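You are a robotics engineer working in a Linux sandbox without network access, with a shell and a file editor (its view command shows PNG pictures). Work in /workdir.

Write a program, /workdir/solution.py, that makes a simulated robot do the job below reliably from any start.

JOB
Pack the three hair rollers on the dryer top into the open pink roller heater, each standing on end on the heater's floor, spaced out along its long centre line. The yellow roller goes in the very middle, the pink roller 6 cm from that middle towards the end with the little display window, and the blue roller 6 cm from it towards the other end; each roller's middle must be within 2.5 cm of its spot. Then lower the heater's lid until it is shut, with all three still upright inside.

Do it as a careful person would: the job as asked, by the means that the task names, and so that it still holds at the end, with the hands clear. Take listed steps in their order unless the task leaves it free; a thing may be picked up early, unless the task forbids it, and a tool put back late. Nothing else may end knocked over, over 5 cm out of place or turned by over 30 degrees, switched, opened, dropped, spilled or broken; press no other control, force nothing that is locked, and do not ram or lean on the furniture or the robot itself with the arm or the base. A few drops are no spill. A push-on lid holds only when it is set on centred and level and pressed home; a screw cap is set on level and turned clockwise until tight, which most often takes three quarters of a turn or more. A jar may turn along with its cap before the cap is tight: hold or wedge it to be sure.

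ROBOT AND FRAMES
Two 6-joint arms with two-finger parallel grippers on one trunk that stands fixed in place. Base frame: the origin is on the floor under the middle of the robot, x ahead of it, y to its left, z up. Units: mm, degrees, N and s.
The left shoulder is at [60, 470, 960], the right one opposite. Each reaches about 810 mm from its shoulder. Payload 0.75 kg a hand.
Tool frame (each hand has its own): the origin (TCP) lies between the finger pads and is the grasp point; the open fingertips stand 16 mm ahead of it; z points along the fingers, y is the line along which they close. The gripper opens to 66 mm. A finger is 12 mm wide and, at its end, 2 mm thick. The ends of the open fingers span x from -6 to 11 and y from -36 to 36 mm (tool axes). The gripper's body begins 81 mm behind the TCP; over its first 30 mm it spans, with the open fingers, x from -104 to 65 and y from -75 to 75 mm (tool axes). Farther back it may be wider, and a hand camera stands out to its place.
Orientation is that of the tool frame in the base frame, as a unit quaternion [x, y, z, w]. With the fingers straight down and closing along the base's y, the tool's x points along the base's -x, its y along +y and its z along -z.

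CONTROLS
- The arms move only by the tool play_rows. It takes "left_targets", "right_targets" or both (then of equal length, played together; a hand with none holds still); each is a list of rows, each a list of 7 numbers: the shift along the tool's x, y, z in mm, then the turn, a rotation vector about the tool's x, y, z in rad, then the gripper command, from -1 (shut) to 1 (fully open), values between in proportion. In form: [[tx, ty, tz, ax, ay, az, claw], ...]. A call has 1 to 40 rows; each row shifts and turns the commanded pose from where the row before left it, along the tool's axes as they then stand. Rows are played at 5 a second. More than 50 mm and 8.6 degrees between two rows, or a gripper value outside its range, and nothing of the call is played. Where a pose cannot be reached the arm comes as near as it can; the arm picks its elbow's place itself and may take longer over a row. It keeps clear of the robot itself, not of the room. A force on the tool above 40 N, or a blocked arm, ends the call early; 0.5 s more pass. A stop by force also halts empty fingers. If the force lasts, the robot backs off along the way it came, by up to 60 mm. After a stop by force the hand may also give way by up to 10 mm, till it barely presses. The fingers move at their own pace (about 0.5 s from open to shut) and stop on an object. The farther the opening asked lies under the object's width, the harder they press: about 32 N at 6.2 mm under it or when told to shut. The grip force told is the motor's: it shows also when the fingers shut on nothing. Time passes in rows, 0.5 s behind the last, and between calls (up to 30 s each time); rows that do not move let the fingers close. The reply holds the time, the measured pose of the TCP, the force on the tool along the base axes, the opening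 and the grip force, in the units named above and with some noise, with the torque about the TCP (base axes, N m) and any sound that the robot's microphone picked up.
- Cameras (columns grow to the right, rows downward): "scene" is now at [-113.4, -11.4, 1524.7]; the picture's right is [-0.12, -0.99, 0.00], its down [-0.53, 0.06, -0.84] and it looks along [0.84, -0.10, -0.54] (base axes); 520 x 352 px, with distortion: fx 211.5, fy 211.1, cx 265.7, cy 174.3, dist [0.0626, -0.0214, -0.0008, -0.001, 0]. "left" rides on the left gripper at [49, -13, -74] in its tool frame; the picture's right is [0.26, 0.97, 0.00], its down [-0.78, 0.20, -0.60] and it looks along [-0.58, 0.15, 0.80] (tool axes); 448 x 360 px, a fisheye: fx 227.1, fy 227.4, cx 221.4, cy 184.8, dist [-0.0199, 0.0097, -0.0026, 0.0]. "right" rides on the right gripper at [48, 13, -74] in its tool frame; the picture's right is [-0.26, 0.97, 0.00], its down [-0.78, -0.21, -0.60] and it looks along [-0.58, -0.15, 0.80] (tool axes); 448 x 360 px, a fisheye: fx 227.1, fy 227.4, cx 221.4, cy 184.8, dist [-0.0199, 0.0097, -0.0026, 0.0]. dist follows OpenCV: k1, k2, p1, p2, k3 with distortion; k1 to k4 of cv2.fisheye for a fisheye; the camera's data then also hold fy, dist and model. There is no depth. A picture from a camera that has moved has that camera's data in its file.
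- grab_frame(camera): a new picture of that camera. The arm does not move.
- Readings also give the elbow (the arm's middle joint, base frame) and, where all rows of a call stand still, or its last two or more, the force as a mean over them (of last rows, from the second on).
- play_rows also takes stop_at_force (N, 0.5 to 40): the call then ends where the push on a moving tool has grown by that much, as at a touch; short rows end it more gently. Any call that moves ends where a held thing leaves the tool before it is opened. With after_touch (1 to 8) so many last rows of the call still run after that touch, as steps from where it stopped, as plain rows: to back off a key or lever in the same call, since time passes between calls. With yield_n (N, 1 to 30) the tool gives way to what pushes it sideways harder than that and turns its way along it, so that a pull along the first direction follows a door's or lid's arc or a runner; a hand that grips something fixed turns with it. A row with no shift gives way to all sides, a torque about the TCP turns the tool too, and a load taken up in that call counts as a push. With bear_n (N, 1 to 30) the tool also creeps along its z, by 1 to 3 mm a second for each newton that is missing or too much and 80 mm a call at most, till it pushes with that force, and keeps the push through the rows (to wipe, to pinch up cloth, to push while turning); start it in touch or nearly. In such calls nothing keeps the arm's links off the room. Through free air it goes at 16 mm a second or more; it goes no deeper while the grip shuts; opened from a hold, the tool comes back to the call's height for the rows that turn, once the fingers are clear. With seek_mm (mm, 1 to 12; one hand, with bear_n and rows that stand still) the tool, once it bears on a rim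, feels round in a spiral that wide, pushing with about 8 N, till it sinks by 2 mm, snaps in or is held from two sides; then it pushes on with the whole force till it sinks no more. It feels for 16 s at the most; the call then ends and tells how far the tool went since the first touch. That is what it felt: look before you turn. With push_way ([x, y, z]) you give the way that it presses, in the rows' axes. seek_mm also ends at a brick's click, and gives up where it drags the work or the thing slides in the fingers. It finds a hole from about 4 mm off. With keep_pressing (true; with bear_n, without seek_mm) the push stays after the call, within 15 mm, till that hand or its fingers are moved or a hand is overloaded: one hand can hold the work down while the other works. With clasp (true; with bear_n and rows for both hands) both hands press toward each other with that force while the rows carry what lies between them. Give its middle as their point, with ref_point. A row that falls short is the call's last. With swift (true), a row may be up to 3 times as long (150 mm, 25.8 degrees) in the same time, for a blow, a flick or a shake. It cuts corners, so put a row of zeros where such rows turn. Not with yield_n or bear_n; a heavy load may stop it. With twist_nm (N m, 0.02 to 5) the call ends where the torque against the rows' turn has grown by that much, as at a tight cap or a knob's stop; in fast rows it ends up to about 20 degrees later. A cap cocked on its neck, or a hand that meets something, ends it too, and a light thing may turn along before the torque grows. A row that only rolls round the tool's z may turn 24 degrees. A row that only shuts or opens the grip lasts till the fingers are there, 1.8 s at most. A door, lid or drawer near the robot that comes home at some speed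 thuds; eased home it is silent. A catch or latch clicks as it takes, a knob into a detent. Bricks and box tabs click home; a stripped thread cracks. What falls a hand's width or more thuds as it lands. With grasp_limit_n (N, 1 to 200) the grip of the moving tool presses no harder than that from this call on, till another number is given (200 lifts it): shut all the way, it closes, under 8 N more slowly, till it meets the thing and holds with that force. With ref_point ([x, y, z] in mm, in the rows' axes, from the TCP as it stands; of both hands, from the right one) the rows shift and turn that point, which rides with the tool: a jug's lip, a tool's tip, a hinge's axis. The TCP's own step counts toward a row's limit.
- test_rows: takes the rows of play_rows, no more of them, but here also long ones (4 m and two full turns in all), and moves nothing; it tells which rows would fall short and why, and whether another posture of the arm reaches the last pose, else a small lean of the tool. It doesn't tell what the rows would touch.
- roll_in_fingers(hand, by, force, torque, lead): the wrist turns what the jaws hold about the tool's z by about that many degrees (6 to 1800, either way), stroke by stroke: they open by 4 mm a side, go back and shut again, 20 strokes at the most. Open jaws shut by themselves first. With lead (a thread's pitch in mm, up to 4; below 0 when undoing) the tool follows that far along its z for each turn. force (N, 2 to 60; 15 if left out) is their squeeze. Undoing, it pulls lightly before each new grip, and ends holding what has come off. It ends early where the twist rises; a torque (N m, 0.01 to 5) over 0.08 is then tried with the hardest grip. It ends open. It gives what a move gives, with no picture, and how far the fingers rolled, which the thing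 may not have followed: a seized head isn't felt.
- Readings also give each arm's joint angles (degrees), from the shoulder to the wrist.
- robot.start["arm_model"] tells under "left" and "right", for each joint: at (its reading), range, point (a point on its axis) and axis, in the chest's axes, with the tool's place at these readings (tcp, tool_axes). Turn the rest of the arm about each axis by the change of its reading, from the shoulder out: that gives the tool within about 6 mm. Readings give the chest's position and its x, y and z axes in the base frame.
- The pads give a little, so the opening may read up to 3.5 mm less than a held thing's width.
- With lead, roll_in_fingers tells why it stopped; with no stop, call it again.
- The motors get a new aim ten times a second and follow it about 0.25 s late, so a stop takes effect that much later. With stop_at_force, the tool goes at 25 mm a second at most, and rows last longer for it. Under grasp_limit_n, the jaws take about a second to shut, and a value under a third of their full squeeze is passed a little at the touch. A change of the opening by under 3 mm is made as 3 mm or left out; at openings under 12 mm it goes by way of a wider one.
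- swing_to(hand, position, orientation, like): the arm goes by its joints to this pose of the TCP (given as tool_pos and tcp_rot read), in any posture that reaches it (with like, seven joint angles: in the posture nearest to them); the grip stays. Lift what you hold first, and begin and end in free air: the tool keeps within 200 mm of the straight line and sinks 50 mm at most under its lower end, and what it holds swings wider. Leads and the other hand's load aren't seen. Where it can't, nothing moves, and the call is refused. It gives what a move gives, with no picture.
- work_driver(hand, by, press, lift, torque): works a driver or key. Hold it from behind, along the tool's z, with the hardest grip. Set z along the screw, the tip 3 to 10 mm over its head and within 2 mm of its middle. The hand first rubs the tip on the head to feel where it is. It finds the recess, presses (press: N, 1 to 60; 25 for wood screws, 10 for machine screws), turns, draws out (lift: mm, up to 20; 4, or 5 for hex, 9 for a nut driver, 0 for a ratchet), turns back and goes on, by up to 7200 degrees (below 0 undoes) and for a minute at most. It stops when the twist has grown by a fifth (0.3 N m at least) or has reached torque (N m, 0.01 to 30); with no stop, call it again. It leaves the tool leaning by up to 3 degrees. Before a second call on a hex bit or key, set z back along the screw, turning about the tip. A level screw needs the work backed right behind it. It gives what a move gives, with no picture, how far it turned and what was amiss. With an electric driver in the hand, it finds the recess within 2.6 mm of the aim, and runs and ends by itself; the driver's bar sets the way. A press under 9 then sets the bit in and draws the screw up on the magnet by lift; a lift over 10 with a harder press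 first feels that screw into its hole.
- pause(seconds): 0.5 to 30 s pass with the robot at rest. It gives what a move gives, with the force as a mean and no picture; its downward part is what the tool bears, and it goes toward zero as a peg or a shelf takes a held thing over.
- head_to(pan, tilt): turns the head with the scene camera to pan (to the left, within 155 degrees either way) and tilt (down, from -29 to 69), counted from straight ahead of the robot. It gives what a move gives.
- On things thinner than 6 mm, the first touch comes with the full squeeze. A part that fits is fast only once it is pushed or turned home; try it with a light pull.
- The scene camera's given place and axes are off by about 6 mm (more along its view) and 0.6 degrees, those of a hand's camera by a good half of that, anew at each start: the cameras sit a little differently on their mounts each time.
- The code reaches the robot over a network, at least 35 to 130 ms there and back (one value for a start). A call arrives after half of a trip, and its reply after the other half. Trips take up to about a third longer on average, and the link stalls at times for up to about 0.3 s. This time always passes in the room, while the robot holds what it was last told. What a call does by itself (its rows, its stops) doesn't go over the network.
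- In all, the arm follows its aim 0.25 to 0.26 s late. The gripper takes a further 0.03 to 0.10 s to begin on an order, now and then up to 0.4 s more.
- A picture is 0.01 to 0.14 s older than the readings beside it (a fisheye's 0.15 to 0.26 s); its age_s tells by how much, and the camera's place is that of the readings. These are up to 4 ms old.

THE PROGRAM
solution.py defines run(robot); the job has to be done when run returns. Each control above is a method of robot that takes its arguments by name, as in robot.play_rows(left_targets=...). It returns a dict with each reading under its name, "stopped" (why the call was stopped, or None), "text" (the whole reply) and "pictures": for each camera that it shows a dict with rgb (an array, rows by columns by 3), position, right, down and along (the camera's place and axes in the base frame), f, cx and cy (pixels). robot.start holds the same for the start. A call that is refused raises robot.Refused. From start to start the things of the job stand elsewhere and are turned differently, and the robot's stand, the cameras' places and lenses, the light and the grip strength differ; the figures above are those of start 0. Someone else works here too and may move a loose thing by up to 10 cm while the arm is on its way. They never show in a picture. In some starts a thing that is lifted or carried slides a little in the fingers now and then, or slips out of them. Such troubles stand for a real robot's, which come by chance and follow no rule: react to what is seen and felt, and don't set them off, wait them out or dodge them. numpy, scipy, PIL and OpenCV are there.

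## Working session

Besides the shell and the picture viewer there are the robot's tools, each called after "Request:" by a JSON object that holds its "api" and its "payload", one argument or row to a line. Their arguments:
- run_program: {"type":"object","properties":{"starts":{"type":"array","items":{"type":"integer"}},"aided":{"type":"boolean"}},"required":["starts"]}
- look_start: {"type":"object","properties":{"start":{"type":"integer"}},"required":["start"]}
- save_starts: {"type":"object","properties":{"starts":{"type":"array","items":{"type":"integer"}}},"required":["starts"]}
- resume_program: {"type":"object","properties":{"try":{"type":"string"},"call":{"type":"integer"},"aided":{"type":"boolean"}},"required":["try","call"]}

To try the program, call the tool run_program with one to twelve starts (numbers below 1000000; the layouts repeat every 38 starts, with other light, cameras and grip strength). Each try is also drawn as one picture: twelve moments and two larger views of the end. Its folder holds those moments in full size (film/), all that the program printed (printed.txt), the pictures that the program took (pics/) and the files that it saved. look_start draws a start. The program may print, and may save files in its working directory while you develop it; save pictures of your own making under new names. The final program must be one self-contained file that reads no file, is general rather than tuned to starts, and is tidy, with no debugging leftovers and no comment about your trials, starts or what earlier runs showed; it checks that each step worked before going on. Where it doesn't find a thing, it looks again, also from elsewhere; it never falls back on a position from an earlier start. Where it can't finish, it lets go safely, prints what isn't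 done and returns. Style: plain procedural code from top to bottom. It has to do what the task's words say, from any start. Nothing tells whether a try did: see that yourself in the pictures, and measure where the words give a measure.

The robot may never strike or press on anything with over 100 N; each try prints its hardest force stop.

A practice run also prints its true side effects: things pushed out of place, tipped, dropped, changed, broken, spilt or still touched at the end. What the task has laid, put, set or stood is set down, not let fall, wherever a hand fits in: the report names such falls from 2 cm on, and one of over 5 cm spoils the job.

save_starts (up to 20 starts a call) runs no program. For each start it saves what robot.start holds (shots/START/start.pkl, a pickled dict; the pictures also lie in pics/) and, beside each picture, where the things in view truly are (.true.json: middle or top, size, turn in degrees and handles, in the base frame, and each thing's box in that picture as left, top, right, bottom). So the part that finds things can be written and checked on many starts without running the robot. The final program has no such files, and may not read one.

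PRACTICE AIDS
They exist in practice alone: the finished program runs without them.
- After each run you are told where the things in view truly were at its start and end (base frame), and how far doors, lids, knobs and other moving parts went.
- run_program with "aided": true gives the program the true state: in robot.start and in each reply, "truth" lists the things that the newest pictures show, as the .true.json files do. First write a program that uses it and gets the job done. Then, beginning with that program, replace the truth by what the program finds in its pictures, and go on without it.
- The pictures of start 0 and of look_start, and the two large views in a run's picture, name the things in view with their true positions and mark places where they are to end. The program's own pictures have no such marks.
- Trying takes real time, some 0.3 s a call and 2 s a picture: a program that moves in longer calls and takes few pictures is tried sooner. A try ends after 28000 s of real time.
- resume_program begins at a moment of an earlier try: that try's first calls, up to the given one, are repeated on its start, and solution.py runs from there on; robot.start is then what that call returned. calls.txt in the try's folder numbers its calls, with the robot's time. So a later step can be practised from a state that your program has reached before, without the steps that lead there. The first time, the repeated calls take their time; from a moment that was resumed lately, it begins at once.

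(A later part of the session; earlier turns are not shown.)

View /workdir/tmp/slip.png

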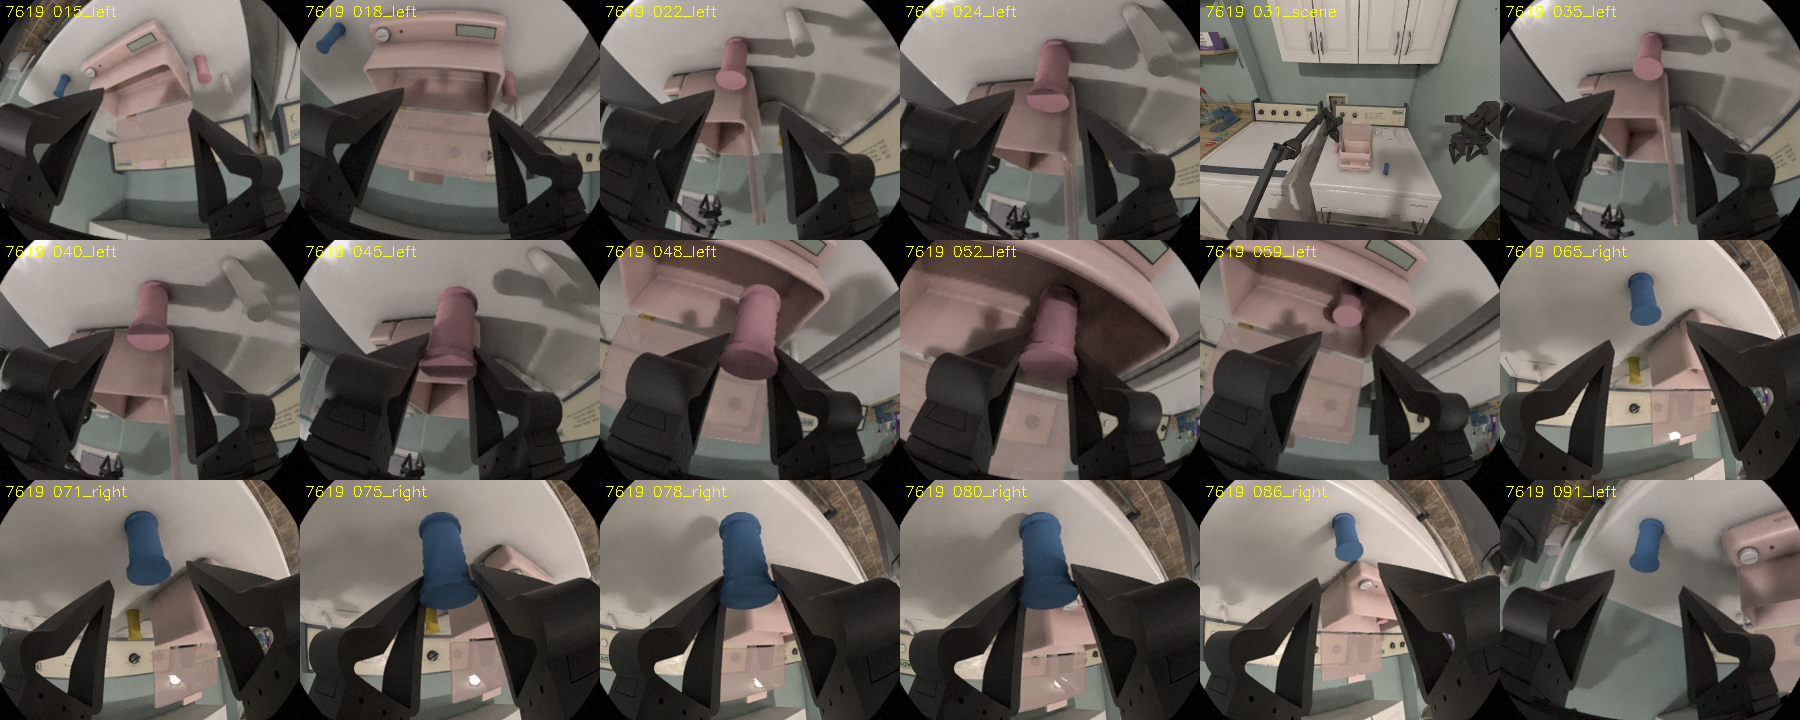

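View /workdir/tmp/thru.png

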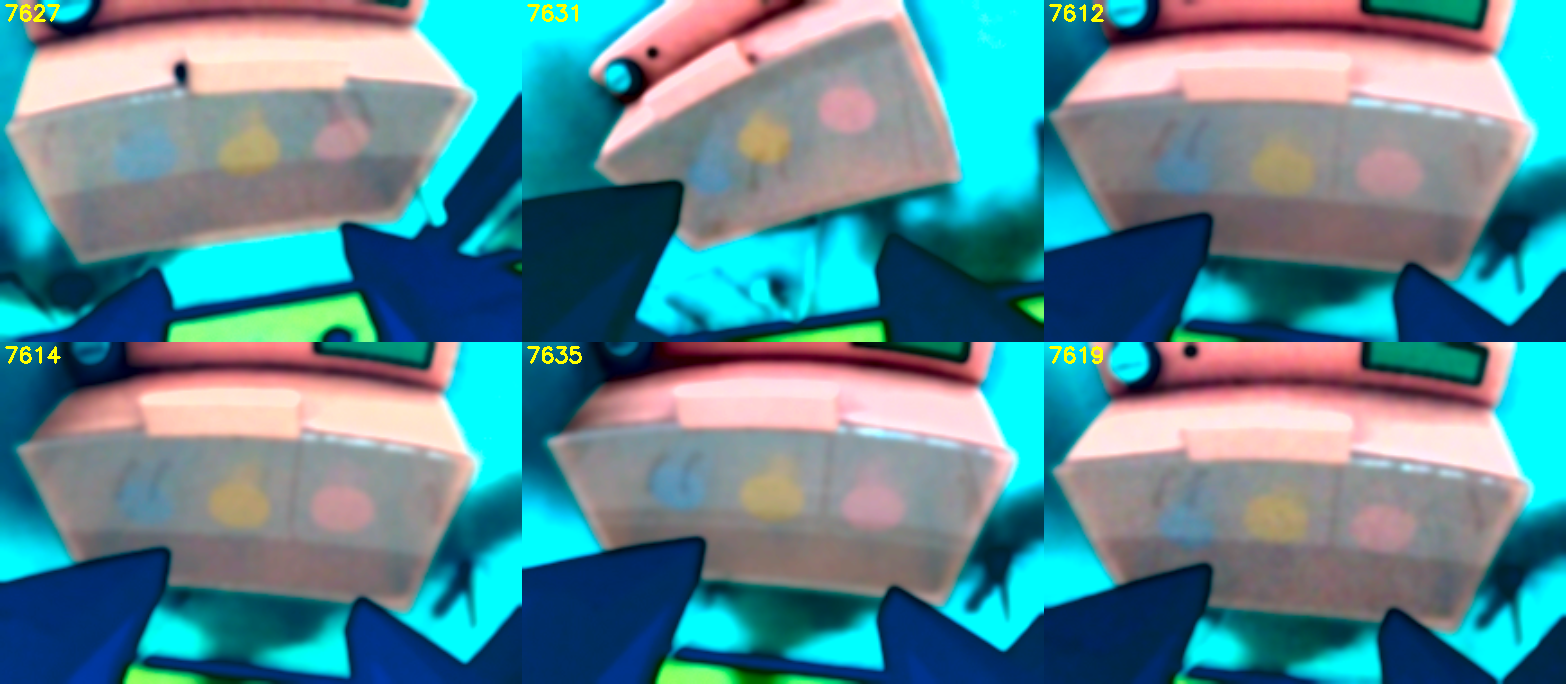

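View /workdir/tmp/re7612.png

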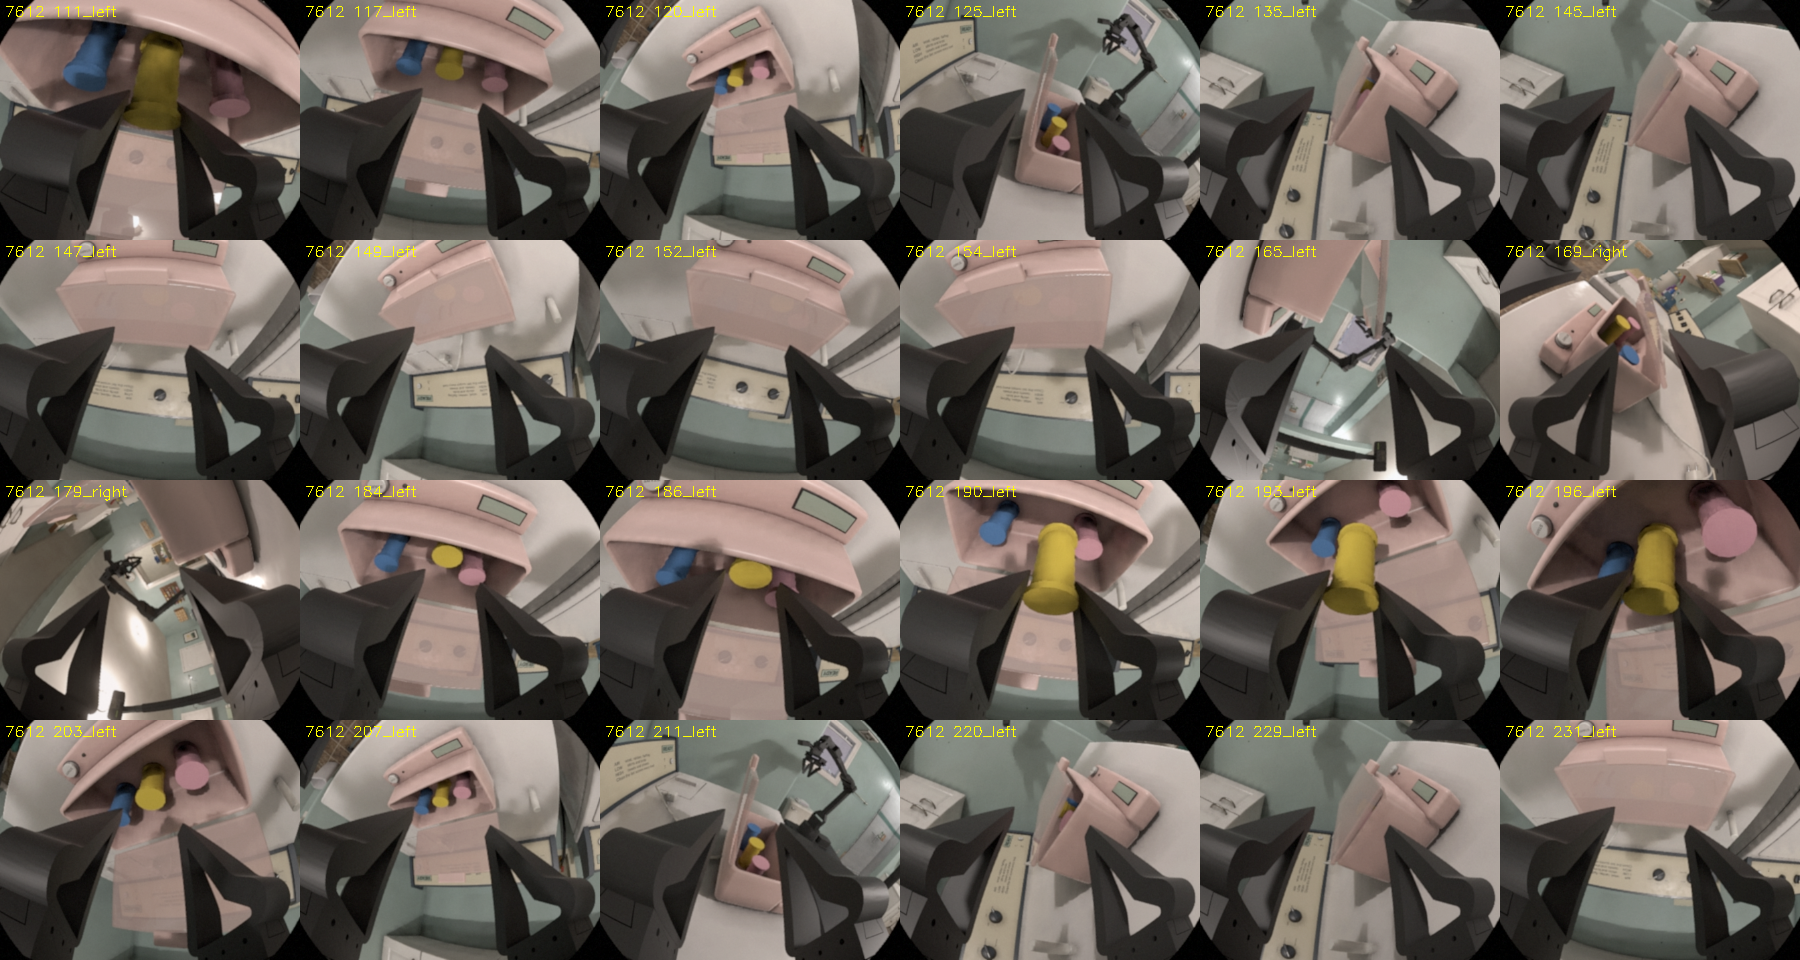

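View /workdir/tmp/re7614.png

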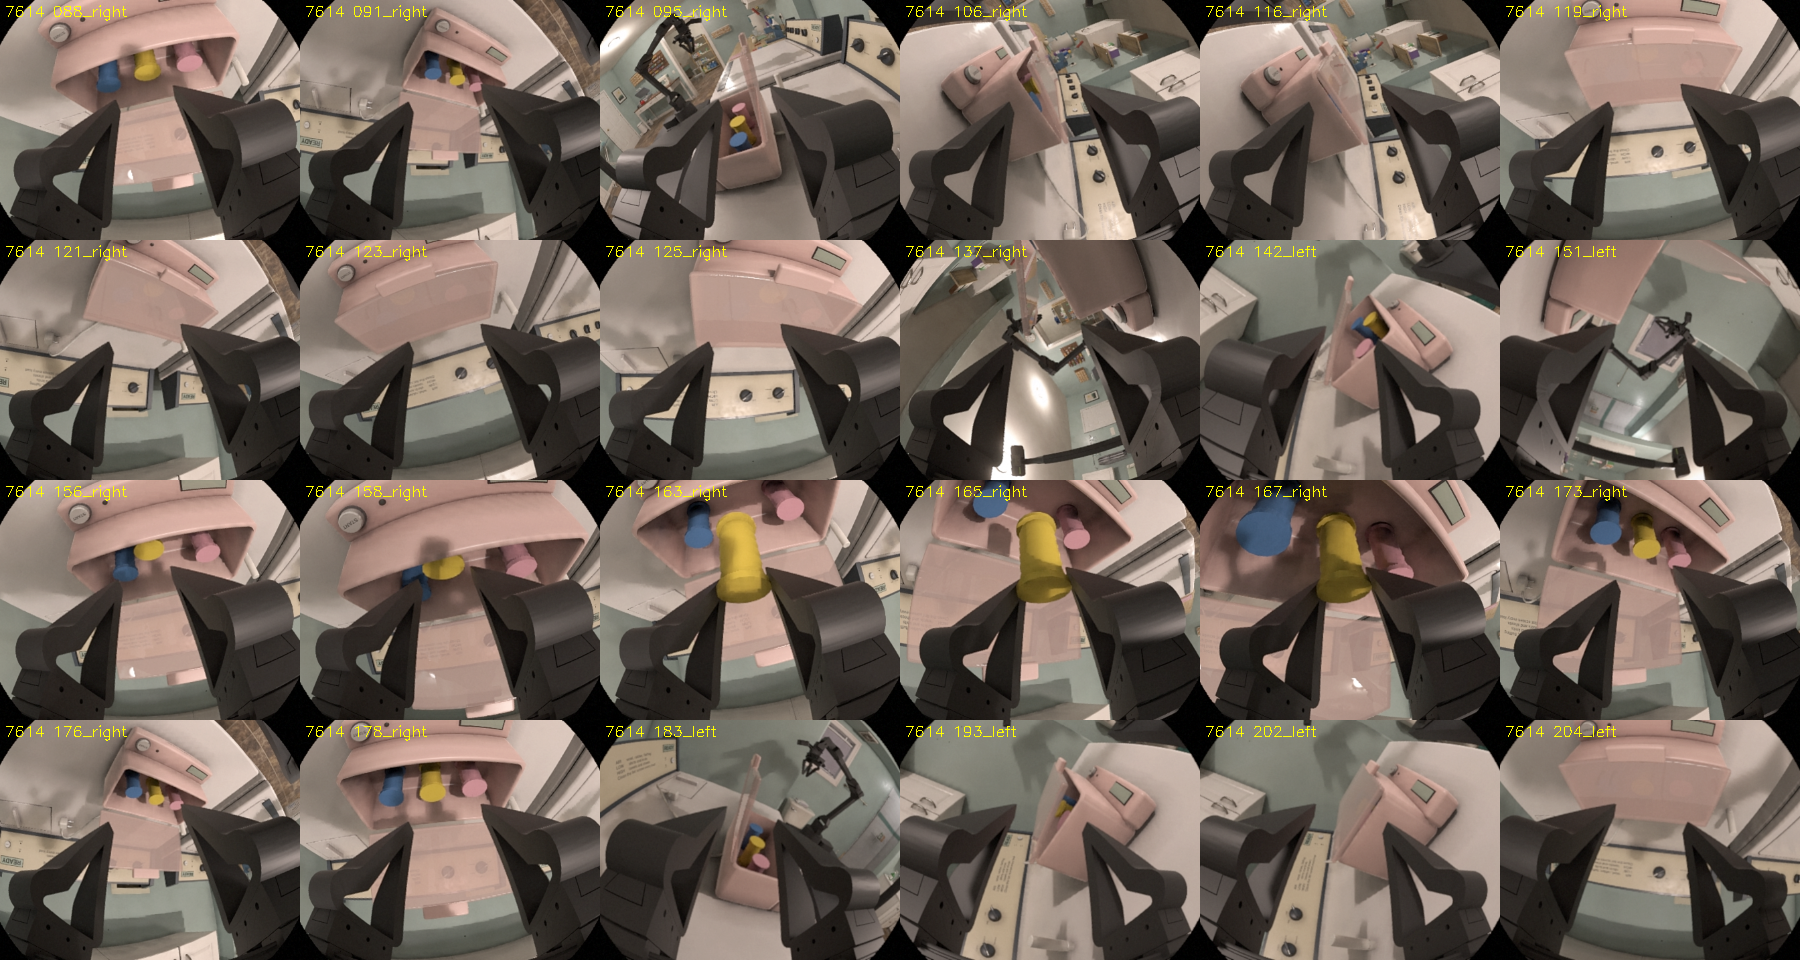

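View /workdir/tmp/re7635.png

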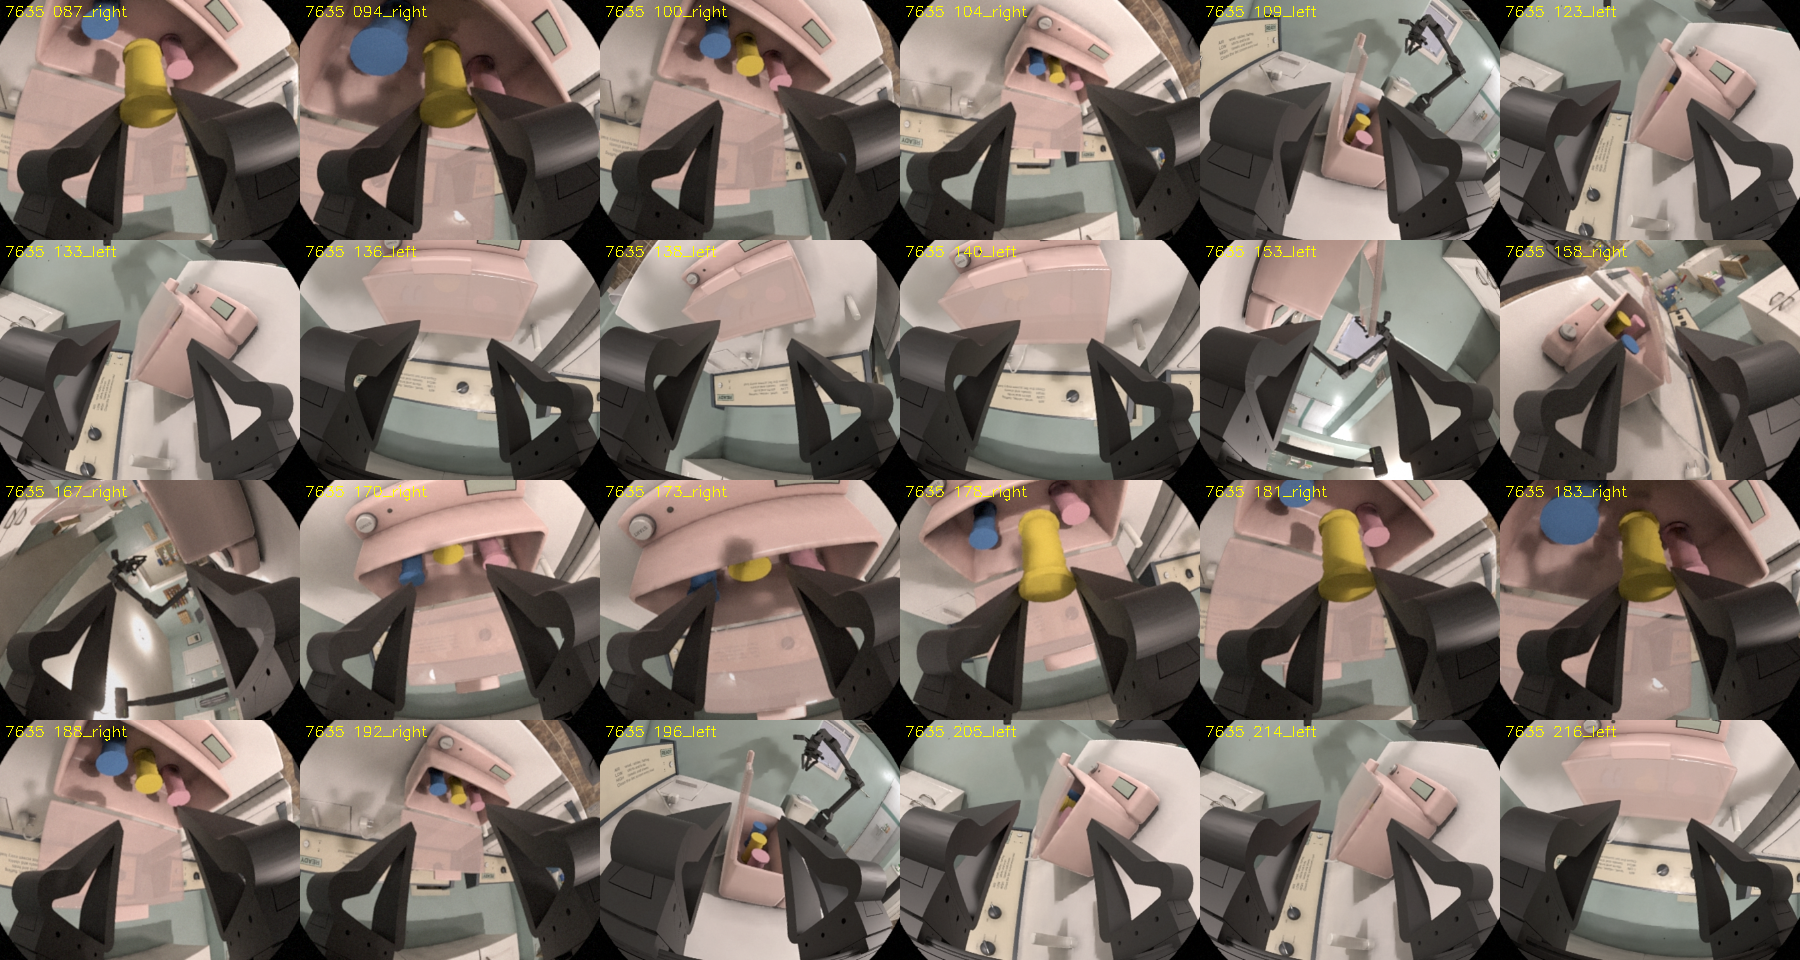

